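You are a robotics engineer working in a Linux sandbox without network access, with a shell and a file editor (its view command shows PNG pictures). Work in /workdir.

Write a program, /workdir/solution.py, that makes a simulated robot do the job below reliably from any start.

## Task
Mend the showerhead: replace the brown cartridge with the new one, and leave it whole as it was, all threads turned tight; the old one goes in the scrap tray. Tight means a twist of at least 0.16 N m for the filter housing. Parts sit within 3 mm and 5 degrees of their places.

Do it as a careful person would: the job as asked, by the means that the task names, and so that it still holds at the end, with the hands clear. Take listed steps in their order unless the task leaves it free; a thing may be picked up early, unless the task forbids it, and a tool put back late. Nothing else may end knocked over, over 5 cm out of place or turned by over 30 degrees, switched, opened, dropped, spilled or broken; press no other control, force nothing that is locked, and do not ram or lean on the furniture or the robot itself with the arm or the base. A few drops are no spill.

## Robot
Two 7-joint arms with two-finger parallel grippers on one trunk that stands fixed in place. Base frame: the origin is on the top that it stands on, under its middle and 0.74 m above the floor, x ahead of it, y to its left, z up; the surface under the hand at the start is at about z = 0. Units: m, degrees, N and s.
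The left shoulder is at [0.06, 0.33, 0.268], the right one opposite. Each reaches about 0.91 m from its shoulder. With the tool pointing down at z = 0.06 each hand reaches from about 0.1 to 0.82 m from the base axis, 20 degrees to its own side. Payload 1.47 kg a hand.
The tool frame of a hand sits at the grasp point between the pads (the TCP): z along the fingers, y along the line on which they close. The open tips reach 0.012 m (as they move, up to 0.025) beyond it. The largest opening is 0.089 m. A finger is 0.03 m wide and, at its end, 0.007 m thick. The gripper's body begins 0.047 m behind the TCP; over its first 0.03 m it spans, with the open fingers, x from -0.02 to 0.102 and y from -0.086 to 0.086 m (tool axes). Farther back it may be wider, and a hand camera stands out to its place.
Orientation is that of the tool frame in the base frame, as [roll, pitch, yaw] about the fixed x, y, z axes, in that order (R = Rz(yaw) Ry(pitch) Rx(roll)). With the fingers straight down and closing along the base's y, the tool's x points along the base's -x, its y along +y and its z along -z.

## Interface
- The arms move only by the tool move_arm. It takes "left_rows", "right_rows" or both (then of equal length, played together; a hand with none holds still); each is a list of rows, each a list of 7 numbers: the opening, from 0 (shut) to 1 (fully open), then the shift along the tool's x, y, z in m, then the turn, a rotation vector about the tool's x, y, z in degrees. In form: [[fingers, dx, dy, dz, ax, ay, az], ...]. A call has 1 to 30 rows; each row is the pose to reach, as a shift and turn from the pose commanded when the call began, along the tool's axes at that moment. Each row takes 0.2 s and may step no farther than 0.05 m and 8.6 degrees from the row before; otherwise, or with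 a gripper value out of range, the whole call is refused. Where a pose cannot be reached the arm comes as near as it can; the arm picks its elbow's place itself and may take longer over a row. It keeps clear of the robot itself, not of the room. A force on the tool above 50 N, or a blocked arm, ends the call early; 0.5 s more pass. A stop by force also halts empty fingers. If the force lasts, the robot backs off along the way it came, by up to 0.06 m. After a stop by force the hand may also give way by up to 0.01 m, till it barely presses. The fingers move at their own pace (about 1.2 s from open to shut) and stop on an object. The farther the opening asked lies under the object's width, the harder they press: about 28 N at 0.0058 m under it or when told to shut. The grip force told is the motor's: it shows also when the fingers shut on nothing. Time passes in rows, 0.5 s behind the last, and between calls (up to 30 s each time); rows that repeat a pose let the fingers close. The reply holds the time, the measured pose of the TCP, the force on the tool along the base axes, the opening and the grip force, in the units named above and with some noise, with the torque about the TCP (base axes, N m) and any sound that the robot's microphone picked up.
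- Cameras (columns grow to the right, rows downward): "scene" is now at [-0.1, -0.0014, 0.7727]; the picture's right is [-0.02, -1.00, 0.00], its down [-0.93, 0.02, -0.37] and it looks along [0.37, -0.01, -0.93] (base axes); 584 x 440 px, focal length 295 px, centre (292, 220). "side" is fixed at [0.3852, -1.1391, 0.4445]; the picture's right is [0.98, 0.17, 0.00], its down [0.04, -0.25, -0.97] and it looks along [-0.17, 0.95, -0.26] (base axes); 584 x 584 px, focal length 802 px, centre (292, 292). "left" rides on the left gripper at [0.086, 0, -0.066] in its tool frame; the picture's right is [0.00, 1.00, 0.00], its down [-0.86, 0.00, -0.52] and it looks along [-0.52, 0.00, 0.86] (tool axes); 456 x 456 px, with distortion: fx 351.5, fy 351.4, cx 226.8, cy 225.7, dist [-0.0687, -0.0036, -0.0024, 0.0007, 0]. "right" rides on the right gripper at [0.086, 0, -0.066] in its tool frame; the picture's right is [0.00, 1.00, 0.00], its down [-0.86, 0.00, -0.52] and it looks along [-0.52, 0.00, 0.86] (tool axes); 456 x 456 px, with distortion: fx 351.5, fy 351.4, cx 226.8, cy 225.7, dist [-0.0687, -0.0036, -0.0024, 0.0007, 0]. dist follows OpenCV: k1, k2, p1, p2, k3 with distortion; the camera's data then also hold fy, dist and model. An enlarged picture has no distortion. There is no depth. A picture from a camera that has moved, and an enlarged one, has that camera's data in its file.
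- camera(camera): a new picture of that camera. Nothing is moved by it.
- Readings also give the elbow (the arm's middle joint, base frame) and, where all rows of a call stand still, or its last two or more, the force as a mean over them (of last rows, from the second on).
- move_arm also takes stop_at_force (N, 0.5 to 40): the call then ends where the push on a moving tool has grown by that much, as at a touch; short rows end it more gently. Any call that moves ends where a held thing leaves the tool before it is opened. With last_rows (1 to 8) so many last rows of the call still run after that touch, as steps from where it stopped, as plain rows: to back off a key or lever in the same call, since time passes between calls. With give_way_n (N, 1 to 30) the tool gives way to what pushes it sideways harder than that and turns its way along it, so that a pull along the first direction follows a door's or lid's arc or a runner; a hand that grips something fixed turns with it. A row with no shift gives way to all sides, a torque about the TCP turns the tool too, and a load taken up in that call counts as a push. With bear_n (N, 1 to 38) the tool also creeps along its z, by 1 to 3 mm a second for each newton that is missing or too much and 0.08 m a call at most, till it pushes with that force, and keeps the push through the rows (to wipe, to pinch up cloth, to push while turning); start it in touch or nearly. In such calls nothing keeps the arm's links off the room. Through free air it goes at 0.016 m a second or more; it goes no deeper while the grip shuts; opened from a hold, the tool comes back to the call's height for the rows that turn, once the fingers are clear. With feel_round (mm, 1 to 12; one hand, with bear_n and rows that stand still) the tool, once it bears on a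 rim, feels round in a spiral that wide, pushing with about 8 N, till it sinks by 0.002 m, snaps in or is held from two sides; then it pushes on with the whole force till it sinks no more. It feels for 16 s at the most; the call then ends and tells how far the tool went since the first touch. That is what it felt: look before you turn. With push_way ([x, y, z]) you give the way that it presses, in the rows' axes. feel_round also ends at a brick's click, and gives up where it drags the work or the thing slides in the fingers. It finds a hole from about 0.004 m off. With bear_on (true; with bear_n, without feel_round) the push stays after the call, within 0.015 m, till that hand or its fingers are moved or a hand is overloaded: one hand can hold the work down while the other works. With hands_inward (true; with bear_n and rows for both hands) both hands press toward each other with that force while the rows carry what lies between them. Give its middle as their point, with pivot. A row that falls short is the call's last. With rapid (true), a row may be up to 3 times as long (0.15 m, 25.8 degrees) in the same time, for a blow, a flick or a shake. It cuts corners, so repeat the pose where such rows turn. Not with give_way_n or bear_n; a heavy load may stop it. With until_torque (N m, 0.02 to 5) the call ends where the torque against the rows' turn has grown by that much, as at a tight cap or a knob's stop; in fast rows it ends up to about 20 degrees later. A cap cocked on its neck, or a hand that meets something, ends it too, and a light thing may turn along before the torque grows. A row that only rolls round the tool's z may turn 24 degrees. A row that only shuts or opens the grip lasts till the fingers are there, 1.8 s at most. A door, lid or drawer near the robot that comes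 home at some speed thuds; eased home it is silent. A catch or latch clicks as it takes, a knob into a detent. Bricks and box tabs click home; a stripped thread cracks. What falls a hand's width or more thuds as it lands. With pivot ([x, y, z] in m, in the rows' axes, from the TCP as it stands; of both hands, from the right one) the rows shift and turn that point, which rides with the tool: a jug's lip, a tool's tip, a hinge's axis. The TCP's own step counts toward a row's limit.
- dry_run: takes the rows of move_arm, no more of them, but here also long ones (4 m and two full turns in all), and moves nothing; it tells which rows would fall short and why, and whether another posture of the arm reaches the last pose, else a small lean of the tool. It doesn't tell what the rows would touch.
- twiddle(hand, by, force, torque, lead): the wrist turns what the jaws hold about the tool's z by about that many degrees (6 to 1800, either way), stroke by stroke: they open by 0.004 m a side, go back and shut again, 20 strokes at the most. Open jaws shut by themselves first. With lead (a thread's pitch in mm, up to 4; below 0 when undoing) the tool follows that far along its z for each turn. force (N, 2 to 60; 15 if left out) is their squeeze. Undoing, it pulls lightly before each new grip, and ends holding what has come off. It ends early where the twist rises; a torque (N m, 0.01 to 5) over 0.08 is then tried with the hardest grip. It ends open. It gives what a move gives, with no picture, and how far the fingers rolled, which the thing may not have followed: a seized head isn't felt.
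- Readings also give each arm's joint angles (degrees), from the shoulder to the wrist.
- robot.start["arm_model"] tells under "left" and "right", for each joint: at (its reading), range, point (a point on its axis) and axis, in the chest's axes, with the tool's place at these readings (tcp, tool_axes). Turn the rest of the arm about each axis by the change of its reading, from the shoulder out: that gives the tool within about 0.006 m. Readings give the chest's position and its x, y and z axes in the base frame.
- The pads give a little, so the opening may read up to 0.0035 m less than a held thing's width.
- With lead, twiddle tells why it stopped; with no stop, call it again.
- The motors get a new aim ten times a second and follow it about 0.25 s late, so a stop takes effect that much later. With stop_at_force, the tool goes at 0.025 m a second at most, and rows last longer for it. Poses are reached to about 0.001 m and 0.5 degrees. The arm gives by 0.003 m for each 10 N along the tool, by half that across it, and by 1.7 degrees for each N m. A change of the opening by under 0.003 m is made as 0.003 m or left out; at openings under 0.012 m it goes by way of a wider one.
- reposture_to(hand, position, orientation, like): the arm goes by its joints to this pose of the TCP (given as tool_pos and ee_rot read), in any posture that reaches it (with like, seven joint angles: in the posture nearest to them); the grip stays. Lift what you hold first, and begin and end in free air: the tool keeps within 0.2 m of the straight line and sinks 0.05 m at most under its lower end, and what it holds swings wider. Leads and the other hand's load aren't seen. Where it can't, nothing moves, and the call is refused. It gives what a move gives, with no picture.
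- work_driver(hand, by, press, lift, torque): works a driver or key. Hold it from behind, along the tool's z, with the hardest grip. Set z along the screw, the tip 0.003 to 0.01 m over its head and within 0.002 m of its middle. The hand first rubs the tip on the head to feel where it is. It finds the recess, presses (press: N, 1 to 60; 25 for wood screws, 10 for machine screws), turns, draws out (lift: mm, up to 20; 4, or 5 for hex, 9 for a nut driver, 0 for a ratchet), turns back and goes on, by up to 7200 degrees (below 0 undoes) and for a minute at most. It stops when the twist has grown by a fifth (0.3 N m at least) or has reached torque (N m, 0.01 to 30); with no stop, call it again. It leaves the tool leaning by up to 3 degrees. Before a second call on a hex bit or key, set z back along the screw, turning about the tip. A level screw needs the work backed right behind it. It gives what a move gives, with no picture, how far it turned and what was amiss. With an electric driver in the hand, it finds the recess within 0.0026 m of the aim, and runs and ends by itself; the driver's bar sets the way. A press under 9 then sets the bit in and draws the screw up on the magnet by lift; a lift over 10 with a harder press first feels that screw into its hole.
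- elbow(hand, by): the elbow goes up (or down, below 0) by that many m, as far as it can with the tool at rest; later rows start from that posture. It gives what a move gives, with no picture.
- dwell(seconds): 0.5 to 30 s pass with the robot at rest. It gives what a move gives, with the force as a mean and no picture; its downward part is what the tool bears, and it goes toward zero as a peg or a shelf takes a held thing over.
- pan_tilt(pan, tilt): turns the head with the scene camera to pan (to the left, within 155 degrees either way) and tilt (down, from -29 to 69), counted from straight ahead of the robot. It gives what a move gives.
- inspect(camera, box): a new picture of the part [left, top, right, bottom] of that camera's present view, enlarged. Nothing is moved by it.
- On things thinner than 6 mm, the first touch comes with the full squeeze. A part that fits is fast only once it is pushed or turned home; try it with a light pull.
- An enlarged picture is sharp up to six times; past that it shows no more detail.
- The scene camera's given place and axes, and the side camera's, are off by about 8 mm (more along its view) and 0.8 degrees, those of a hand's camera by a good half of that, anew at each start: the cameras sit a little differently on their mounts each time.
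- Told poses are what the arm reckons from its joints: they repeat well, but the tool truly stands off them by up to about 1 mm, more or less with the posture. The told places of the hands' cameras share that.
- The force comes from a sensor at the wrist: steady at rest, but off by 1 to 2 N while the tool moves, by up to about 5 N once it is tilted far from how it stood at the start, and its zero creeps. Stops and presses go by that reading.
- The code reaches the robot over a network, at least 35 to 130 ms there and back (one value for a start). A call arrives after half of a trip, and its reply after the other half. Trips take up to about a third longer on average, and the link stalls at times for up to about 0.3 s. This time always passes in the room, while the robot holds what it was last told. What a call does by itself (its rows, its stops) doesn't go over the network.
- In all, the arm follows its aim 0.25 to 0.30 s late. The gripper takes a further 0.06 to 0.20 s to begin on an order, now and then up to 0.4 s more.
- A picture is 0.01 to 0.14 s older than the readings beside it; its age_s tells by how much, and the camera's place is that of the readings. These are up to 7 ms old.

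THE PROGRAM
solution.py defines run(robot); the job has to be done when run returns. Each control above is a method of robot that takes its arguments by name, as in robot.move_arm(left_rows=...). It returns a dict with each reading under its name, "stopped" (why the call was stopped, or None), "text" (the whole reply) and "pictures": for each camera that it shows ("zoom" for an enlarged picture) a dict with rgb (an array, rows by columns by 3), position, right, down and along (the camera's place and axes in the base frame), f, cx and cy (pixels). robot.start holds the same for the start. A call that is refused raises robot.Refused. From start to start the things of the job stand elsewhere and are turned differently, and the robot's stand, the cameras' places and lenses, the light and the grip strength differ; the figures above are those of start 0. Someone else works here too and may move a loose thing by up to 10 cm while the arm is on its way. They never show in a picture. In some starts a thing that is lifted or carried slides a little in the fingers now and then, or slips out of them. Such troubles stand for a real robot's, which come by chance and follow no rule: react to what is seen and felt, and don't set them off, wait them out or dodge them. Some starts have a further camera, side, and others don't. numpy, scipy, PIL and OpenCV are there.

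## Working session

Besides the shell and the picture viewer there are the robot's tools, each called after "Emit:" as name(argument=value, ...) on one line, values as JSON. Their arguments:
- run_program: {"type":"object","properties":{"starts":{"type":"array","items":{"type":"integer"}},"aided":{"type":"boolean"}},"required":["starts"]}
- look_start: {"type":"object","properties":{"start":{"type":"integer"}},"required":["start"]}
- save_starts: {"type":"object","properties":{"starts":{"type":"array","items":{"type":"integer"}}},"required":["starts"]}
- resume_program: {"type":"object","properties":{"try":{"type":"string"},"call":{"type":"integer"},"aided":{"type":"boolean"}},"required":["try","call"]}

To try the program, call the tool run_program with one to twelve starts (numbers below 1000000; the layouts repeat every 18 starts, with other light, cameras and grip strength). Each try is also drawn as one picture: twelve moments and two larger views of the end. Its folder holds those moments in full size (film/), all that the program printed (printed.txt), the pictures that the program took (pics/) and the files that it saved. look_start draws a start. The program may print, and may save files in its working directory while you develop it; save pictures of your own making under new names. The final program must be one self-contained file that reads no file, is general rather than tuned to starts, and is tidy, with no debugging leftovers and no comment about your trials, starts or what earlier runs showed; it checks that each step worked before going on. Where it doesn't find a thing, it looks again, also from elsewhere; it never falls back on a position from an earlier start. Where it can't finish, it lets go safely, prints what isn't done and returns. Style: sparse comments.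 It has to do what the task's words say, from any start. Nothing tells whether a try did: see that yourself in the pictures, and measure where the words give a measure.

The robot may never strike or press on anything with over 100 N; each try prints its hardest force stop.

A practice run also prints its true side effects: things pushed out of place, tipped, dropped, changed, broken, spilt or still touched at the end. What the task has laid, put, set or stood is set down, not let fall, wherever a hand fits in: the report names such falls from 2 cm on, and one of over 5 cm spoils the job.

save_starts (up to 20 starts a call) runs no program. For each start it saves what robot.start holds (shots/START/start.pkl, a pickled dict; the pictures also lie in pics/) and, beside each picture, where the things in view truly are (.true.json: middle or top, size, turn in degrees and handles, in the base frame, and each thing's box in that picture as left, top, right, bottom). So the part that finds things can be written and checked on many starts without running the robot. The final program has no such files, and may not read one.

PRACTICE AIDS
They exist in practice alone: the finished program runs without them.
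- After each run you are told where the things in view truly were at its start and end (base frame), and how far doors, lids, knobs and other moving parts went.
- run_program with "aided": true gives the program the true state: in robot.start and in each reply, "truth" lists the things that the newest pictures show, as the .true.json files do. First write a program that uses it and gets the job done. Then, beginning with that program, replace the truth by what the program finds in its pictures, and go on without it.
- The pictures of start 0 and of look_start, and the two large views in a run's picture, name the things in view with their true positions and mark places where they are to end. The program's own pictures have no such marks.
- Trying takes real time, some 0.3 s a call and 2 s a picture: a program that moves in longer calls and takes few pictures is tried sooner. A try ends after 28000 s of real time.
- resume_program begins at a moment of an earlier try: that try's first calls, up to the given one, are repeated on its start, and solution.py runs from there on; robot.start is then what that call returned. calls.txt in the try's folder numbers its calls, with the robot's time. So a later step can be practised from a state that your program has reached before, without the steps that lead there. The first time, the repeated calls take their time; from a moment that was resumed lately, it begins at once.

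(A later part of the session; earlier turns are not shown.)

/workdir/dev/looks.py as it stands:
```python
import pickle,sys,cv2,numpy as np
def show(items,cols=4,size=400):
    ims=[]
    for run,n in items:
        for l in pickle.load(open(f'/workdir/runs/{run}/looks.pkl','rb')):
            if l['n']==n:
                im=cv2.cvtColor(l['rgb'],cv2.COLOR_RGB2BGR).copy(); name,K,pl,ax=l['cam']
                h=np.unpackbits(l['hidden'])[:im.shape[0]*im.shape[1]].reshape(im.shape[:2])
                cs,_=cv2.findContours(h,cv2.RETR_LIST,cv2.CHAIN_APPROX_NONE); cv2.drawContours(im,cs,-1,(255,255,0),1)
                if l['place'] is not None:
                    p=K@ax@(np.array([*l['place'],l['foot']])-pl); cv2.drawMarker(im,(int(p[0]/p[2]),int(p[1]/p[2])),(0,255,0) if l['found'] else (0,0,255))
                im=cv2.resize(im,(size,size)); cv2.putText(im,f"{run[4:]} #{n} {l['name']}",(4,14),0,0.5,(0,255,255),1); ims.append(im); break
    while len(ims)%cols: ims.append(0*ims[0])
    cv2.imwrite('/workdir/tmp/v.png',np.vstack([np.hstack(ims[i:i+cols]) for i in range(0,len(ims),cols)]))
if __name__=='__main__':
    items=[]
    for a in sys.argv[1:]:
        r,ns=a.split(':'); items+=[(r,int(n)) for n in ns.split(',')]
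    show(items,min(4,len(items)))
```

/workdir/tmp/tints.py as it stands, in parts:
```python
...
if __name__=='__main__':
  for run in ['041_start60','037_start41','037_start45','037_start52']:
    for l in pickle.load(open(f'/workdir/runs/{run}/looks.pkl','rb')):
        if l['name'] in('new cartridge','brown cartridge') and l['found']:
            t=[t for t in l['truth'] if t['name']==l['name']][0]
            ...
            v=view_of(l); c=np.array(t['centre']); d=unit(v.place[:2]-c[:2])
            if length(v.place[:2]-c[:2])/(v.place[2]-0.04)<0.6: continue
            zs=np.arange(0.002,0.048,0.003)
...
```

```bash
cd /workdir && grep -B12 -A3 SLIP runs/042_start41/log.txt | cut -c1-250; for s in 60 39 45 47 43; do echo == $s; sed -n '/DROPPED/,$p' runs/042_start$s/log.txt | grep -v -E "route (left|right) [0-9]|^      scene|Trying again: no hand|REFUSED" | sed 's/array//g; s/  */ /g' | cut -c1-170 | uniq -f1 | head -$([ $s = 45 ] && echo 40 || echo 16); done
```

```text
#45 route right 5 0.2s
#57 begin right [   0.053     0.1706    0.1899 -156.0003   -0.2   ] dq 1.0 ease 0.010 60
#58 locate spray head right [0.05   0.1714] err [ 1.  -0.6] z 0.253 0
#62 locate spray head right [0.0504 0.1714] err [ 1.4 -0.6] z 0.223 0
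#81 land right None z 0.0840 d 0.5 [ 0.9 -3.9 17.8]
#189 transfer filter housing ('right', array([-0.08,  0.19]), 'tilt', 0, '', 'ease 0.021', array([216., 216., 216., 216., 216., 216., 216.]), array([0.19  , 0.1085, 0.176 , 0.176 , 0.176 , 0.055 , 0.19  ])) 4.0s
#190 route right 2 0.0s
#193 begin right [   0.0505    0.1714    0.19   -143.8      -0.2   ] dq 1.0 ease 0.021 None
#194 locate spray head right [0.0506 0.1714] err [1.6 0.4] z 0.252 0
#196 locate spray head right [0.0504 0.1714] err [1.4 0.4] z 0.228 0
#199 transfer filter housing ('right', array([-0.08,  0.19]), 'tilt', 0, '', 'ease 0.022', array([-144., -144., -144., -144., -144., -144.]), array([0.1085, 0.176 , 0.176 , 0.176 , 0.055 , 0.19  ])) 0.3s
  #205 move_arm ['heard: thud']
#205 SLIP right filter housing hand [  -0.08     0.19     0.176 -144.       0.   ] gap 0.0571 t 296.4
      right [('strainer', [0.049, 0.171, 0.098], 0, None), ('filter housing', [-0.087, 0.268, 0.047], 94, None)]
      scene [('strainer', [0.049, 0.171, 0.098], 0, None), ('filter housing', [-0.1, 0.324, 0.015], 161, None)]
#207 Trying again: the filter housing slipped out of the fingers.
== 60
#281 DROPPED new cartridge start [ 0.1865 -0.3587 0.0582 19.3489 14.8001]
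#284 transfer new cartridge ('left', ([ 0.22, -0.29]), 'tilt', 15, '', 'ease 0.013', ([19., 19., 22., 24., 24., 24.]), ([0.0582, 0.0585, 0.0585, 0.0585, 0.0435, 0.19 ])) 
#295 land left new cartridge z 0.0435 d 15.0 [-0.5 0.9 3.5]
#300 locate new cartridge left [ 0.2249 -0.2876] err [0.9 0.4] z 0.227 0
#300 transfer new cartridge ('left', 'spray head', 'tilt', 0, '', 'ease 0.030', ([48., 48., 48., 48., 48., 48., 48.]), ([0.19 , 0.042, 0.113, 0.113, 0.113, 0.066, 0.19 ])
#305 begin left [ 0.224 -0.2878 0.1898 47.9998 0.1 ] dq 0.0 ease 0.030 None
#306 locate new cartridge left [ 0.2253 -0.2874] err [1.3 0.6] z 0.249 0
#310 locate new cartridge left [ 0.2247 -0.288 ] err [ 0.7 -0. ] z 0.141 0
#313 transfer new cartridge ('left', 'spray head', 'tilt', 0, '', 'ease 0.033', ([48., 48., 48., 48., 48., 48.]), ([0.042, 0.113, 0.113, 0.113, 0.066, 0.19 ])) 0.1s
#319 DROPPED new cartridge mid [ 0.2042 -0.1991 0.067 47.9002 45. ]
#322 SLIP left new cartridge hand [ 0.2042 -0.1991 0.067 47.9002 45. ] gap 0.0 t 471.5
 left [('new cartridge', [0.216, -0.193, 0.021], 90, None), ('strainer', [0.279, -0.17, 0.026], 0, None)]
#324 Trying again: the new cartridge slipped out of the fingers.
#332 locate new cartridge right None err None z 0.448 90 lie None 0.5s
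#336 locate new cartridge right None err None z 0.464 90 lie None 1.0s
#340 locate new cartridge right [ 0.206 -0.1861] err [-4. -2.1] z 0.463 90 lie 40 1.3s
== 39
#237 DROPPED brown cartridge head [ 0.1041 -0.1557 0.1147 -156.2734 15.4 ]
#240 transfer brown cartridge ('left', 'scrap tray', 'tilt', 15.0, '', 'ease 0.028', ([-156., -156., -126., -96., -96., -96.]), ([0.1147, 0.1145, 0.1145, 0.1145, 0.0475, 
#248 locate scrap tray left [0.212 0.051] err [1. 0.] z 0.160 None
 held brown cartridge back,side,z [ -6.1 -0.6 -34.6] tilt 3
#253 land left brown cartridge z 0.0475 d 18.7 [-0.5 0.3 3.2]
#260 locate brown cartridge left [0.2126 0.0476] err [ 0.6 -2.4] z 0.236 0
#260 transfer new cartridge ('right', 'spray head', 'tilt', 0, '', 'ease 0.008', ([180., 180., 180., 234., 288., 288., 288.]), ([0.19 , 0.042, 0.163, 0.163, 0.163, 0.066,
#275 begin right [ 0.2534 -0.411 0.1904 -180.1 0. ] dq 2.0 ease 0.008 None
#276 locate new cartridge right [ 0.2518 -0.4034] err [-2.2 -0.4] z 0.254 0
#280 locate new cartridge right [ 0.2532 -0.4028] err [-0.8 0.2] z 0.145 0
#285 transfer new cartridge ('right', 'spray head', 'tilt', 0, '', 'ease 0.018', ([-180., -180., -114., -48., -48., -48.]), ([0.042, 0.163, 0.163, 0.163, 0.066, 0.19 ])) 
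#289 DROPPED new cartridge start [ 0.2537 -0.4024 0.1631 -180. -0.3 ]
 #290 move_arm ['heard: thud']
#292 SLIP right new cartridge hand [ 0.2537 -0.4024 0.1631 -180. -0.3 ] gap 0.0 t 411.7
 right [('new cartridge', [0.248, -0.365, 0.027], 0, None)]
#294 Trying again: the new cartridge slipped out of the fingers.
== 45
#294 DROPPED new cartridge start [ 0.0737 0.1673 0.067 -396.0003 45. ]
#297 SLIP right new cartridge hand [ 0.0737 0.1673 0.067 -396.0003 45. ] gap 0.0 t 464.1
 right [('new cartridge', [0.086, 0.157, 0.021], 90, None)]
#299 Trying again: the new cartridge slipped out of the fingers.
#309 locate new cartridge right [0.0931 0.1708] err [-0.9 4.8] z 0.463 90 lie 320 0.5s
#309 pickup 320 ('right', 18, 'ease 0.031') 0.1s
#315 begin right [ 0.1363 0.1403 0.1899 -394.6304 17.7 ] dq 3.0 ease 0.031 None
#316 locate new cartridge right [0.0921 0.1678] err [-1.9 1.8] z 0.227 90 lie 310 0.2s
#320 locate new cartridge right [0.0931 0.1678] err [-0.9 1.8] z 0.116 90 lie 320 0.3s
#329 transfer new cartridge ('right', ([0.07, 0.16]), 'tilt', np.float64(-60.0), 'swing', 'ease 0.014', ([-395.]), ([0.19])) 0.1s
#338 begin right [ 0.078 0.1538 0.1902 -215.9271 -59.8002] dq 2.0 ease 0.014 None
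#349 land right new cartridge z 0.0360 d 8.0 [ 0. -0.2 3.2]
#354 locate new cartridge right [0.0774 0.1564] err [ 0.4 -0.6] z 0.294 0
#354 transfer new cartridge ('right', 'spray head', 'tilt', 0, '', 'ease 0.028', ([48., 48., 48., 24., 0., 0., 0.]), ([0.19 , 0.042, 0.113, 0.113, 0.113, 0.066, 0.19 ])) 
#363 begin right [ 0.0772 0.1569 0.1894 -311.9997 -0.1 ] dq 1.0 ease 0.028 None
#364 locate new cartridge right [0.078 0.1566] err [ 1. -0.4] z 0.254 0
#368 locate new cartridge right [0.0782 0.1566] err [ 1.2 -0.4] z 0.146 0
#372 transfer new cartridge ('right', 'spray head', 'tilt', 0, '', 'ease 0.028', ([-312., -312., -336., -360., -360., -360.]), ([0.042, 0.113, 0.113, 0.113, 0.066, 0.19 ]
#379 DROPPED new cartridge head [ 0.1558 -0.0042 0.1131 -360.3007 0.4 ]
#382 transfer new cartridge ('right', 'spray head', 'tilt', 0, '', 'ease 0.028', ([-360., -360., -360., -360., -360., -360.]), ([0.1131, 0.113 , 0.113 , 0.113 , 0.066 , 0
#387 locate spray head right [ 0.1556 -0.0044] err [ 0.6 -0.4] z 0.178 0
 held new cartridge back,side,z [ -0. -0.4 -34.7] tilt 1
#401 land right new cartridge z 0.0790 d 6.7 [-2. -6.4 16.5]
#420 begin right [ 0.155 -0.0045 0.1896 -359.9 0.1 ] dq 0.0 ease 0.032 None
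#421 locate spray head right [ 0.1552 -0.006 ] err [ 1.2 -1. ] z 0.254 0
#428 land right None z 0.1025 d -0.3 [-0.3 -5. 14.6]
#431 Stopped: test over. Not done: put back the vitamin cartridge and the strainer; put on the filter housing; screw the filter housing tight; stand the showerhead in its
peak MB 267 cpu 81
== 47
#316 DROPPED brown cartridge mid [ 0.1888 0.0651 0.0992 -221.9303 -37. ]
#319 SLIP right brown cartridge hand [ 0.1888 0.0651 0.0992 -221.9303 -37. ] gap 0.0 t 514.9
 right [('strainer', [0.31, -0.019, 0.026], 0, None), ('brown cartridge', [0.261, 0.011, 0.021], 90, None)]
#321 Trying again: the brown cartridge slipped out of the fingers.
#328 locate brown cartridge right None err None z 0.523 90 lie None 0.5s
#332 locate brown cartridge right [0.2635 0.0132] err [2.5 2.2] z 0.516 90 lie 160 0.9s
#332 pickup 160 ('right', 30, 'ease 0.002') 0.1s
#338 begin right [ 0.1905 0.0471 0.1901 -204.9988 29.8006] dq 0.0 ease 0.002 None
#339 locate brown cartridge right [0.2625 0.0092] err [ 1.5 -1.8] z 0.206 90 lie 170 0.2s
#343 locate brown cartridge right [0.2365 0.0132] err [-24.5 2.2] z 0.095 90 lie 0 0.2s
#343 Trying again: the brown cartridge has moved.
#347 pickup 0 None 0.0s
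#367 Stopped: no hand can get at the brown cartridge. Not done: put the brown cartridge in the scrap tray; put in the new cartridge; press the new cartridge home; put bac
peak MB 271 cpu 89
== 43
#262 DROPPED brown cartridge head [ 0.123 0.0347 0.2141 240.2482 15.0001]
 #263 move_arm ['heard: thud']
#265 SLIP left brown cartridge hand [ 0.123 0.0347 0.2141 240.2482 15.0001] gap 0.0 t 399.1
 left [('strainer', [0.131, 0.16, 0.026], 0, None), ('brown cartridge', [0.125, 0.041, 0.072], 4, None)]
#267 Trying again: the brown cartridge slipped out of the fingers.
#271 transfer brown cartridge ('right', ([0.22, 0.13]), 'tilt', 0, '', 'ease 0.024', ([48., 48., 48., 36., 24., 24., 24.]), ([0.19 , 0.079, 0.126, 0.126, 0.126, 0.055, 0.
#276 begin right [ 0.1257 0.0402 0.1902 -311.7998 0.1 ] dq 4.0 ease 0.024 None
#277 locate spray head right [0.1244 0.04 ] err [-2.6 -1. ] z 0.254 0
#281 locate spray head right [0.125 0.04 ] err [-2. -1.] z 0.195 0
#286 transfer brown cartridge ('right', 'scrap tray', 'tilt', 0, 'swing', 'ease 0.006', ([-312., -312.]), ([0.079, 0.19 ])) 0.2s
#290 Stopped: the brown cartridge is still fast. Not done: put the brown cartridge in the scrap tray; put in the new cartridge; press the new cartridge home; put back the
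peak MB 266 cpu 38
```

```bash
cd /workdir && for s in 39 52 42; do echo == $s; sed -n '/SLIP/,$p' runs/042_start$s/log.txt | grep -v -E "route (left|right) [0-9]|^      scene|Trying again: no hand|REFUSED" | sed 's/array//g; s/  */ /g' | cut -c1-170 | uniq -f1 | head -$([ $s = 52 ] && echo 40 || echo 9); done; sed -n '/bench/,/DROPPED/p' runs/042_start47/log.txt | grep -v -E "route (left|right) [0-9]" | sed -n '/locate vitamin/,$p' | sed 's/array//g; s/  */ /g' | cut -c1-200 | head -24;  python dev/lying.py '042*' | tail -50
```

```text
== 39
#292 SLIP right new cartridge hand [ 0.2537 -0.4024 0.1631 -180. -0.3 ] gap 0.0 t 411.7
 right [('new cartridge', [0.248, -0.365, 0.027], 0, None)]
#294 Trying again: the new cartridge slipped out of the fingers.
#306 locate new cartridge right None err None z 0.484 0 lie None 0.5s
#309 locate new cartridge right [ 0.2557 -0.3594] err [7.7 5.6] z 0.462 0 lie 20 1.2s
#309 pickup 20 None 0.0s
#333 Stopped: no hand can get at the new cartridge. Not done: put in the new cartridge; press the new cartridge home; put back the vitamin cartridge and the strainer; put
peak MB 271 cpu 38
== 52
#293 SLIP right new cartridge hand [ 0.1578 -0.0323 0.067 -420.3 45. ] gap 0.0 t 429.6
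 right [('new cartridge', [0.164, -0.044, 0.021], 90, None), ('strainer', [0.041, 0.16, 0.026], 0, None)]
#295 Trying again: the new cartridge slipped out of the fingers.
#303 locate new cartridge right [ 0.162 -0.0385] err [-3. 3.5] z 0.498 90 lie 300 0.6s
#303 pickup 300 ('left', 18, 'ease 0.066') 0.1s
#317 begin left [ 0.1843 -0.0863 0.1899 -425. 17.8 ] dq 5.0 ease 0.066 None
#318 locate new cartridge left [ 0.164 -0.0415] err [-1. 0.5] z 0.224 90 lie 290 0.2s
#322 locate new cartridge left [ 0.164 -0.0415] err [-1. 0.5] z 0.113 90 lie 300 0.3s
#331 transfer new cartridge ('left', ([ 0.19, -0.05]), 'tilt', np.float64(-60.0), 'swing', 'ease 0.027', ([-425.]), ([0.189])) 0.1s
#341 begin left [ 0.1994 -0.0539 0.1898 -563.8601 -60.1003] dq 0.0 ease 0.027 None
#349 land left new cartridge z 0.0360 d 6.2 [ 0.2 -0.8 2.3]
#352 locate new cartridge left [ 0.1951 -0.0516] err [-0.9 0.4] z 0.296 0
#352 transfer new cartridge ('right', 'spray head', 'tilt', 0, '', 'ease 0.015', ([ 0., 0., 0., -12., -24., -24., -24.]), ([0.19 , 0.042, 0.113, 0.113, 0.113, 0.066, 0.19
#363 begin right [ 0.1946 -0.0512 0.1898 -360.1 -0. ] dq 0.0 ease 0.015 None
#364 locate new cartridge right [ 0.1949 -0.0522] err [-1.1 -0.2] z 0.251 0
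#368 locate new cartridge right [ 0.1945 -0.0522] err [-1.5 -0.2] z 0.143 0
#372 transfer new cartridge ('right', 'spray head', 'tilt', 0, '', 'ease 0.020', ([-360., -360., -372., -384., -384., -384.]), ([0.042, 0.113, 0.113, 0.113, 0.066, 0.19 ]
#379 DROPPED new cartridge mid [ 0.2051 0.0813 0.1126 -372. -0. ]
#382 SLIP right new cartridge hand [ 0.2051 0.0813 0.1126 -372. -0. ] gap 0.0 t 554.8
 right [('new cartridge', [0.209, 0.078, 0.027], 0, None), ('strainer', [0.041, 0.16, 0.026], 0, None)]
#384 Trying again: the new cartridge slipped out of the fingers.
#391 locate new cartridge right [0.214 0.0874] err [5. 9.4] z 0.434 0 lie 60 0.5s
#391 pickup 60 ('right', 18, 'ease 0.017') 0.1s
#396 begin right [ 0.2408 0.1334 0.19 -300.0311 18.1 ] dq 0.0 ease 0.017 None
#397 locate new cartridge right [0.2086 0.0762] err [-0.4 -1.8] z 0.222 0 lie None 0.2s
#397 transfer new cartridge ('right', 'spray head', 'tilt', 0, '', 'ease 0.033', ([36., 36., 36., 42., 48., 48., 48.]), ([0.19 , 0.042, 0.113, 0.113, 0.113, 0.066, 0.19 ]
#402 begin right [ 0.2088 0.0765 0.1898 -324.0998 0.1 ] dq 2.0 ease 0.033 None
#403 locate new cartridge right [0.2086 0.077 ] err [-0.4 -1. ] z 0.251 0 lie None 0.2s
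#407 locate new cartridge right [0.2586 0.125 ] err [3.6 5. ] z 0.143 0 lie 50 0.3s
#407 Trying again: the new cartridge has moved.
#411 pickup 50 None 0.0s
#431 Stopped: no hand can get at the new cartridge. Not done: put in the new cartridge; press the new cartridge home; put back the vitamin cartridge and the strainer; put
peak MB 266 cpu 51
== 42
#352 SLIP right new cartridge hand [ 0.2884 -0.273 0.097 132.4014 45. ] gap 0.0 t 519.3
 right [('new cartridge', [0.292, -0.266, 0.021], 90, None), ('strainer', [0.039, -0.169, 0.026], 0, None)]
#354 Trying again: the new cartridge slipped out of the fingers.
#362 locate new cartridge right None err None z 0.346 90 lie None 0.4s
#366 locate new cartridge right [ 0.2962 -0.2677] err [ 4.2 -1.7] z 0.413 90 lie 120 0.9s
#366 pickup 120 None 0.1s
#390 Stopped: no hand can get at the new cartridge. Not done: put in the new cartridge; press the new cartridge home; put back the vitamin cartridge and the strainer; put
peak MB 271 cpu 52
#185 locate vitamin cartridge left [ 0.3111 -0.0189] err [1.1 1.1] z 0.255 0
#194 begin right [ 0.1592 -0.0197 0.19 -252.1 15.1 ] dq 5.0 ease 0.015 None
#198 REFUSED reposture_to it found no way there; nothing moved left L [23.0, 26.9, 44.0, 87.2, 3.5, 100.0, -1.7] R [126.4, -21.5, -45.2, 136.6, -21.7, 74.7, -14.1] like [42.0, 47.6, 40.9, 73.0, -13.1,
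#198 route left None [([ 23., 27., 44., 87., 4., 100., -2.]), ([126., -22., -45., 137., -22., 75., -14.])] [ 42. 48. 41. 73. -13. 112. 24.] 1 3.4s
#211 begin left [ 0.2066 -0.1031 0.1607 -60.1293 45. ] dq 0.0 ease 0.015 None
#220 REFUSED reposture_to it found no way there; nothing moved right L [42.2, 47.4, 40.5, 73.0, -12.9, 111.9, 23.7] R [112.5, -13.5, -17.9, 136.0, -22.3, 76.7, -16.3] like [131.5, -23.6, -49.5, 136.4,
#220 route right None [([ 42., 47., 40., 73., -13., 112., 24.]), ([112., -14., -18., 136., -22., 77., -16.])] [131. -24. -49. 136. -24. 76. -12.] 1 3.6s
#226 begin right [ 0.1589 -0.0198 0.1901 -251.8739 15.1 ] dq 5.0 ease 0.015 None
#232 REFUSED reposture_to it found no way there; nothing moved left L [13.4, 38.2, 68.9, 85.3, -15.0, 102.7, 35.4] R [126.3, -21.6, -45.0, 136.7, -21.8, 74.7, -14.1] like [42.0, 47.6, 40.9, 73.0, -13.
#232 route left None [([ 13., 38., 69., 85., -15., 103., 35.]), ([126., -22., -45., 137., -22., 75., -14.])] [ 42. 48. 41. 73. -13. 112. 24.] 1 3.3s
#232 route right None [([ 13., 38., 69., 85., -15., 103., 35.]), ([126., -22., -45., 137., -22., 75., -14.])] [ 67. -23. -92. 105. -20. 89. 12.] 12 2.9s
#237 begin left [ 0.2058 -0.103 0.1602 -59.9 44.9 ] dq 1.0 ease 0.015 None
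#237 Trying again: the two hands did not get to the brown cartridge.
#252 begin right [ 0.1591 -0.0207 0.1898 -251.9482 15.0001] dq 3.0 ease 0.015 None
#252 route left None [([ -2., 22., 72., 76., -23., 106., -12.]), ([ 88., -15., -10., 138., -11., 71., -25.])] [-138. -48. -139. 73. -13. 112. 24.] 1 4.7s
#259 route left None [([ -2., 22., 72., 76., -23., 106., -12.]), ([ 58., -32., -69., 104., -6., 97., -108.])] [-138. -48. -139. 73. -13. 112. 24.] 1 21.9s
#259 Trying again: the left arm found no route.
#275 begin right [ 0.1565 -0.0212 0.1899 -228.1029 14.9003] dq 2.0 ease 0.008 None
#278 begin left [ 0.2059 -0.1031 0.1601 -59.9705 44.8 ] dq 1.0 ease 0.008 None
#279 locate spray head right [ 0.1612 -0.0274] err [ 0.2 -1.4] z 0.233 0
#288 land left None z 0.0425 d -0.2 [0.5 1.1 5.8]
#304 transfer brown cartridge ('right', 'scrap tray', 'tilt', 15.0, '', 'ease 0.032', ([-228., -228., -222., -216., -216., -216.]), ([0.15 , 0.1152, 0.1152, 0.1152, 0.0482, 0.19 ])) 0.1s
#316 DROPPED brown cartridge mid [ 0.1888 0.0651 0.0992 -221.9303 -37. ]
WRONG 042_start39#306 new z0.48 slope 15 fit 1.00 lie 20 err [7.7 5.7]
WRONG 042_start41#221 new z0.51 slope 7 fit 1.00 lie 270 err [ 3.7 -7.3]
WRONG 042_start41#260 new z0.51 slope 7 fit 1.00 lie 270 err [ 3.7 -7.3]
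WRONG 042_start41#322 new z0.44 slope 10 fit 1.00 lie 280 err [  5.7 -11.3]
WRONG 042_start41#358 new z0.51 slope 7 fit 1.00 lie 280 err [ 4.7 -9.3]
WRONG 042_start41#431 new z0.50 slope 7 fit 1.00 lie 280 err [  1.7 -11.3]
WRONG 042_start41#481 new z0.51 slope 7 fit 1.00 lie 50 err [-7.3 -5.3]
WRONG 042_start41#517 new z0.51 slope 7 fit 1.00 lie 280 err [ 4.7 -8.3]
WRONG 042_start41#561 new z0.51 slope 15 fit 1.00 lie 250 err [ -5.3 -10.3]
LYING 042_start42#362 new z0.35 slope 6 fit 0.92 lie 120 err [ 4.7 -1.3]
LYING 042_start42#366 new z0.41 slope 24 fit 0.79 lie 130 err [ 2.7 -4.3]
LYING 042_start45#309 new z0.46 slope 7 fit 0.93 lie 320 err [-0.3  4.7]
LYING 042_start45#316 new z0.23 slope 35 fit 0.98 lie 310 err [-2.3  1.7]
LYING 042_start45#320 new z0.12 slope 51 fit 0.74 lie 320 err [ 0.7 -1.3]
WRONG 042_start45#354 new z0.29 slope 4 fit 0.97 lie 0 err [ 7.7 -0.3]
LYING 042_start47#328 bro z0.52 slope 11 fit 0.89 lie 180 err [0.7 1.7]
LYING 042_start47#332 bro z0.52 slope 13 fit 0.84 lie 160 err [2.7 2.7]
LYING 042_start47#339 bro z0.21 slope 45 fit 0.71 lie 170 err [ 0.7 -1.3]
LYING 042_start47#343 bro z0.09 slope 62 fit 0.65 lie 260 err [-12.3  -1.3]
LYING 042_start52#303 new z0.50 slope 6 fit 0.99 lie 300 err [-3.3  3.7]
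LYING 042_start52#318 new z0.22 slope 36 fit 1.00 lie 300 err [-0.3 -0.3]
LYING 042_start52#322 new z0.11 slope 53 fit 1.00 lie 300 err [-0.3 -0.3]
WRONG 042_start52#352 new z0.30 slope 3 fit 1.00 lie 20 err [4.7 3.7]
WRONG 042_start52#391 new z0.43 slope 7 fit 1.00 lie 190 err [-8.3 -0.3]
LYING 042_start60#340 new z0.46 slope 27 fit 0.82 lie 40 err [-3.3 -2.3]
upright slope 10 20 8 fit [92.3 95.7 99.8] err [1.1 1.6 2. ]
upright slope 20 35 29 fit [86.6 91.8 99.4] err [1.3 2.2 7.5]
upright slope 35 90 29 fit [50.  53.3 97.8] err [1.5 3.3 5.5]
```

View /workdir/tmp/v.png

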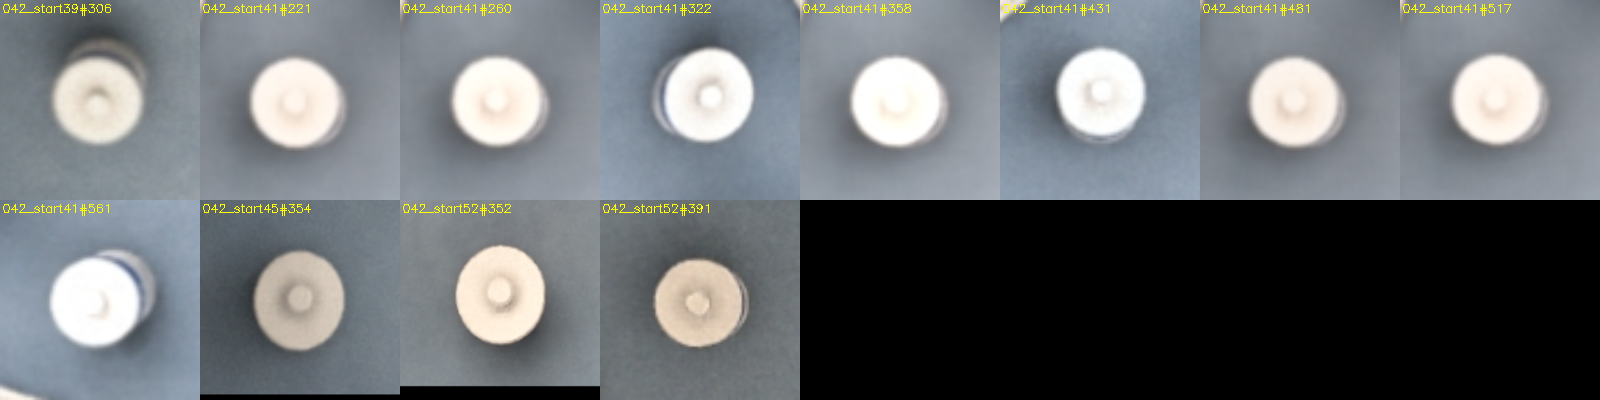

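```bash
cd /workdir && sed -i "s/\['041_start60','037_start41','037_start45','037_start52'\]/['037_start47','037_start38','037_start62']/; s/in('new cartridge','brown cartridge')/in('brown cartridge',)/; s/<0.6: continue/<0.45: continue/" tmp/tints.py && python tmp/tints.py | head -32; python dev/looks.py 042_start47:328,339,343 042_start52:407
```

```text
037_start47 350 brown cartridge top [-0.9   0.04 -0.48]
[[-0.19 -0.41 -0.55 -0.6  -0.61 -0.63 -0.65 -0.66 -0.67 -0.63 -0.49 -0.29 -0.23 -0.22 -0.33 -0.67]
 [-0.04 -0.05 -0.05 -0.05 -0.04 -0.04 -0.03 -0.03 -0.03 -0.03 -0.04 -0.02 -0.01 -0.02 -0.02 -0.  ]
 [-0.83 -0.93 -0.95 -0.91 -0.88 -0.85 -0.84 -0.83 -0.82 -0.82 -0.84 -0.64 -0.45 -0.4  -0.69 -0.77]]
037_start47 381 brown cartridge top [-0.9   0.03 -0.32]
[[-0.26 -0.53 -0.62 -0.65 -0.66 -0.68 -0.69 -0.7  -0.72 -0.7  -0.5  -0.25 -0.22 -0.23 -0.31 -0.74]
 [-0.04 -0.06 -0.05 -0.03 -0.03 -0.03 -0.03 -0.02 -0.02 -0.02 -0.04 -0.02 -0.01 -0.01 -0.02 -0.  ]
 [-0.79 -0.88 -0.84 -0.78 -0.74 -0.71 -0.7  -0.7  -0.7  -0.69 -0.78 -0.55 -0.15 -0.26 -0.79 -0.62]]
037_start38 336 brown cartridge top [-0.63 -0.01 -0.17]
[[-0.26 -0.41 -0.51 -0.56 -0.57 -0.59 -0.61 -0.62 -0.62 -0.58 -0.46 -0.3  -0.23 -0.24 -0.36 -0.59]
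 [-0.04 -0.04 -0.04 -0.05 -0.05 -0.05 -0.05 -0.04 -0.04 -0.04 -0.05 -0.03 -0.02 -0.02 -0.02 -0.02]
 [-1.17 -1.13 -1.11 -1.09 -1.05 -1.02 -1.01 -0.99 -0.98 -0.98 -1.01 -0.95 -0.86 -0.89 -0.88 -0.78]]
037_start38 355 brown cartridge top [-0.97  0.05 -0.48]
[[-0.09 -0.28 -0.52 -0.6  -0.62 -0.65 -0.67 -0.69 -0.7  -0.72 -0.65 -0.39 -0.24 -0.25 -0.25 -0.53]
 [-0.03 -0.06 -0.07 -0.07 -0.06 -0.06 -0.06 -0.05 -0.05 -0.04 -0.05 -0.04 -0.03 -0.03 -0.03 -0.03]
 [-0.63 -0.79 -0.91 -0.9  -0.85 -0.82 -0.8  -0.79 -0.78 -0.78 -0.79 -0.86 -0.35 -0.38 -0.43 -0.84]]
037_start62 385 brown cartridge top [-0.9   0.01 -0.39]
[[-1.25 -1.25 -1.25 -1.23 -1.21 -1.19 -1.19 -1.19 -1.18 -1.14 -0.96 -0.65 -0.49 -0.47 -0.57 -0.83]
 [-0.62 -0.5  -0.38 -0.33 -0.29 -0.26 -0.23 -0.2  -0.19 -0.18 -0.2  -0.19 -0.16 -0.16 -0.17 -0.1 ]
 [-1.21 -1.28 -1.29 -1.23 -1.15 -1.09 -1.06 -1.04 -1.01 -0.99 -1.   -0.9  -0.72 -0.74 -0.92 -0.88]]
```

View /workdir/tmp/v.png

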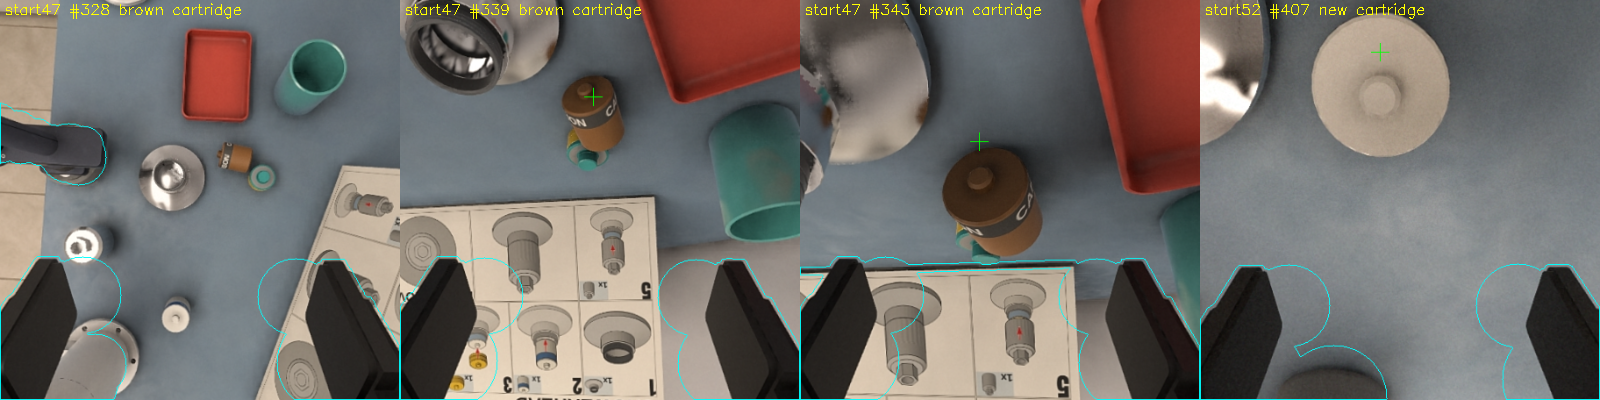

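```bash
cd /workdir && wc -l src/*.py && cat src/c_parts.py
```

```text
  370 src/a_kin.py
  163 src/b_view.py
  184 src/c_parts.py
  463 src/d_plan.py
  344 src/e_bench.py
  243 src/f_job.py
 1767 total


# ---------------------------------------------------------------- the parts

PALE, GREEN, BROWN, RED = [(-2, 0, 1)], [(0, 1.5, 0)], [(-0.6, 0.8, 0)], [(-0.3, -0.8, 0)]
COLLAR = 0.079  # the TCP's height at which the fingertips reach the top of the spray head


@dataclass(eq=False)
class Part:
    """An upright round part."""

    name: str
    tiers: list             # its steps as (radius, top)
    paint: list             # weights on a pixel's tint that make it stand out from the table
    outline: tuple = ()     # the radius that shows, and its height on the near and on the far side
    hold: float = 0.0       # the TCP's height over its foot
    width: float = 0.0
    squeeze: float = 0.0    # the opening to ask for
    seat: float = 0.0       # its foot's height when it is put on the showerhead
    leeway: float = 0.003   # landing that much higher, it is on a rim
    push: float = 3.0
    fell: object = None     # where it slipped out of the fingers, till it is taken again
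    lie: object = None      # the heading of its top end while it lies on its side

    def __post_init__(self):
        self.radius, self.height = self.tiers[0][0], self.tiers[-1][1]
        self.stand(None)

    def stand(self, where):
        """Note that the part is on another part, at a place on the table, or nowhere that is known."""
        self.base, self.spot = (where, None) if isinstance(where, Part) else (None, where)
        self.foot = self.foot_on(where)

    def foot_on(self, where):
        return self.seat if isinstance(where, Head) else where.seat if isinstance(where, Tray) else 0.0

    @property
    def place(self):
        return self.base.place if self.base else self.spot

    def balls(self, place, foot):
        heights = np.arange(0.012, self.height + 0.005, 0.02)
        radii = np.array([[next((r for r, top in self.tiers if top > z), self.tiers[-1][0])] for z in heights])
        return sized(at_height(place[..., None, :], np.asarray(foot)[..., None] + heights), radii)

    def painted(self, view):
        return (view.tint @ np.float32(self.paint).T).max(-1)

    def contrast(self, view, places, width, count):
        """For each place: the step in paint across the outline at points round it, the paint outside, what shows."""
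        out = heading(np.arange(count) * 360 / count)
        away = unit(places - view.place[:2]) @ out.T
        z = self.foot + np.where(away < 0, *self.outline[1:])
        inner, outer = (at_height(places[..., None, :] + out * (self.outline[0] + d), z) for d in (-width, width))
        paint = self.painted(view)
        within, without = view.sample(paint, inner), view.sample(paint, outer)
        return within - without, without, view.shows(inner) & view.shows(outer), away

    def match(self, view, places):
        """How well the part would fit at each place, from 0 to 1, and the share of it that would show."""
        step, without, shown, _ = self.contrast(view, places, 0.005, 24)
        fits = np.clip(step * 3, 0, 1) * np.clip(1.6 - 3 * without, 0, 1) * shown
        return fits.sum(-1) / np.maximum(shown.sum(-1), 10), shown.mean(-1)

    def measure(self, view, place):
        """The exact place near a rough one."""
        pixel = length(at_height(place, self.foot + self.outline[2]) - view.place) / view.lens[0, 0]
        for reach, step, width in ((0.007, 0.001, 2.5 * pixel), (0.0018, 0.0002, pixel)):
            places = patch(place, reach, step)
            edge, _, shown, _ = self.contrast(view, places, width, 72)
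            score = (np.sqrt(np.clip(edge, 0, 0.6)) * shown.all((0, 1))).sum(-1)
            place = places[np.unravel_index(score.argmax(), score.shape)]
        return place


class Cartridge(Part):
    """A filter cartridge with a band near its top. It may be carried any way up, and stood up after a fall."""

    LIES = [None, *range(0, 360, 10)]
    SIZE = np.array([0.021, 0.021, 0.024])
    EDGE = np.array([(*heading(a), np.sign(180 - a)) for a in range(15, 360, 30)] + [(1, 0, 0), (-1, 0, 0)])
    SKIN = at_height(heading(np.arange(30, 151, 30)), 0)

    def likeness(self, view, places, lie, width):
        """Like match, for a cartridge that stands or lies. The frame runs across it, toward the camera and along it."""
        axis = np.array([0, 0, 1]) if lie is None else at_height(heading(lie), 0)
        middle = at_height(places, self.SIZE[2 if lie is None else 0])
        ray = unit(middle - view.place)
        lean = (ray @ axis)[..., None]
        toward, along = unit(lean * axis - ray), np.sign(lean) * axis
        frame, middle = np.stack([np.cross(along, toward), toward, along], -2), middle[..., None, :]
        inner, outer = (middle + (self.EDGE * (self.SIZE + d)) @ frame for d in (-width, width))
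        body, band = (middle + (self.SKIN * self.SIZE) @ frame + offset * axis for offset in (0.001, 0.0135))
        paint, shown = self.painted(view), view.shows(inner) & view.shows(outer)
        filled = np.maximum(paint, 1 - view.table)
        edge = (np.clip(1.5 * (view.sample(filled, inner) - view.sample(filled, outer)), 0, 1) * shown).sum(-1)
        stripe = np.clip(2 * (view.sample(paint, body) - view.sample(paint, band)), -1, 1).mean(-1)
        return edge / np.maximum(shown.sum(-1), 7) * stripe, shown.mean(-1)

    def match(self, view, places):
        lying = [] if self.fell is None else [self.likeness(view, places, lie, 0.005) for lie in self.LIES[1::3]]
        return np.max([super().match(view, places), *lying], 0)

    def measure(self, view, place):
        if self.fell is not None:
            places = patch(place, 0.012, 0.001).reshape(-1, 2)
            fits = np.array([self.likeness(view, places, lie, 0.002)[0] for lie in self.LIES])
            fits[0] += 0.15
            self.lie = self.LIES[fits.max(1).argmax()]
        return super().measure(view, place) if self.lie is None else places[fits.max(0).argmax()]


class Head(Part):
    """The spray head, told by the rim of its disc; what stands on it hides the far side."""

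    def contrast(self, view, places, width, count):
        step, without, shown, away = super().contrast(view, places, width, count)
        return step, without, shown & (away < 0.7), away


class Vitamin(Part):
    """The vitamin cartridge with the strainer on it, told from the other cartridges by the strainer's green hub."""

    def hub(self, view, places):
        return np.clip(8 * view.sample(view.tint[..., 1], at_height(places, self.foot + self.height)), 0, 1)

    def match(self, view, places):
        fit, shown = super().match(view, places)
        return fit * self.hub(view, places), shown


class Tray(Part):
    SIZE = np.array([0.075, 0.055])

    def redness(self, view, places):
        points = at_height(places, 0.018)
        return np.clip(view.sample(self.painted(view), points) * 3 - 1.2, 0, 1), view.shows(points)

    def match(self, view, places):
        spread = patch([0, 0], 0.075, 0.015)
        red, shown = self.redness(view, places[..., None, :] + spread[length(spread) < 0.08])
        return 1.15 * (red * shown).sum(-1) / np.maximum(shown.sum(-1), 45), shown.mean(-1)

    def measure(self, view, place):
        """The middle of the rectangle that takes in the most red and the least else."""
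        places, spread = patch(place, 0.15, 0.003), patch([0, 0], 0.096, 0.003)
        red, shown = self.redness(view, places)
        fit = np.max([cv2.filter2D((2 * red - 1) * shown, -1, np.float32((abs(spread @ turn[:2, :2]) < self.SIZE).all(-1)))
                      for turn in spin(2, np.arange(0, 180, 5))], 0)
        fit[length(places - place) > 0.06] = 0
        return places[fit >= 0.995 * fit.max()].mean(0)


class Grasp:
    """How a part sits in a hand: the TCP's height over its foot, the hand's tilt and how far it is drawn back."""

    def __init__(self, part, hold, tilt=0.0, back=0.0, slant=0.0):
        self.part, self.hold, self.tilt, self.back, self.slant = part, hold, tilt, back, slant
        self.turned = False

    def righted(self):
        """The same grasp on a lying cartridge, with the hand turned so that the cartridge stands."""
        side = np.sign(self.back)
        held = Grasp(self.part, 0.024 + abs(self.back), np.clip(self.tilt - 90 * side, -60, 35), side * (self.part.radius - self.hold))
        held.turned = True
        return held

    def pose(self, place, foot, yaw):
        return pose_at(place, foot + self.hold, yaw, self.tilt, self.back)

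    def raised(self, pose, z):
        """The pose at the height z on the line by which the hand comes and goes."""
        return pose_at(pose[..., :2], z, pose[..., 3], self.tilt, self.slant * (z - pose[..., 2:3]))

    def place(self, pose):
        return pose[..., :2] - self.back * heading(pose[..., 3])

    def balls(self, pose):
        return self.part.balls(self.place(pose), pose[..., 2] - self.hold)


def place_of(where):
    return where.place if isinstance(where, Part) else where
```

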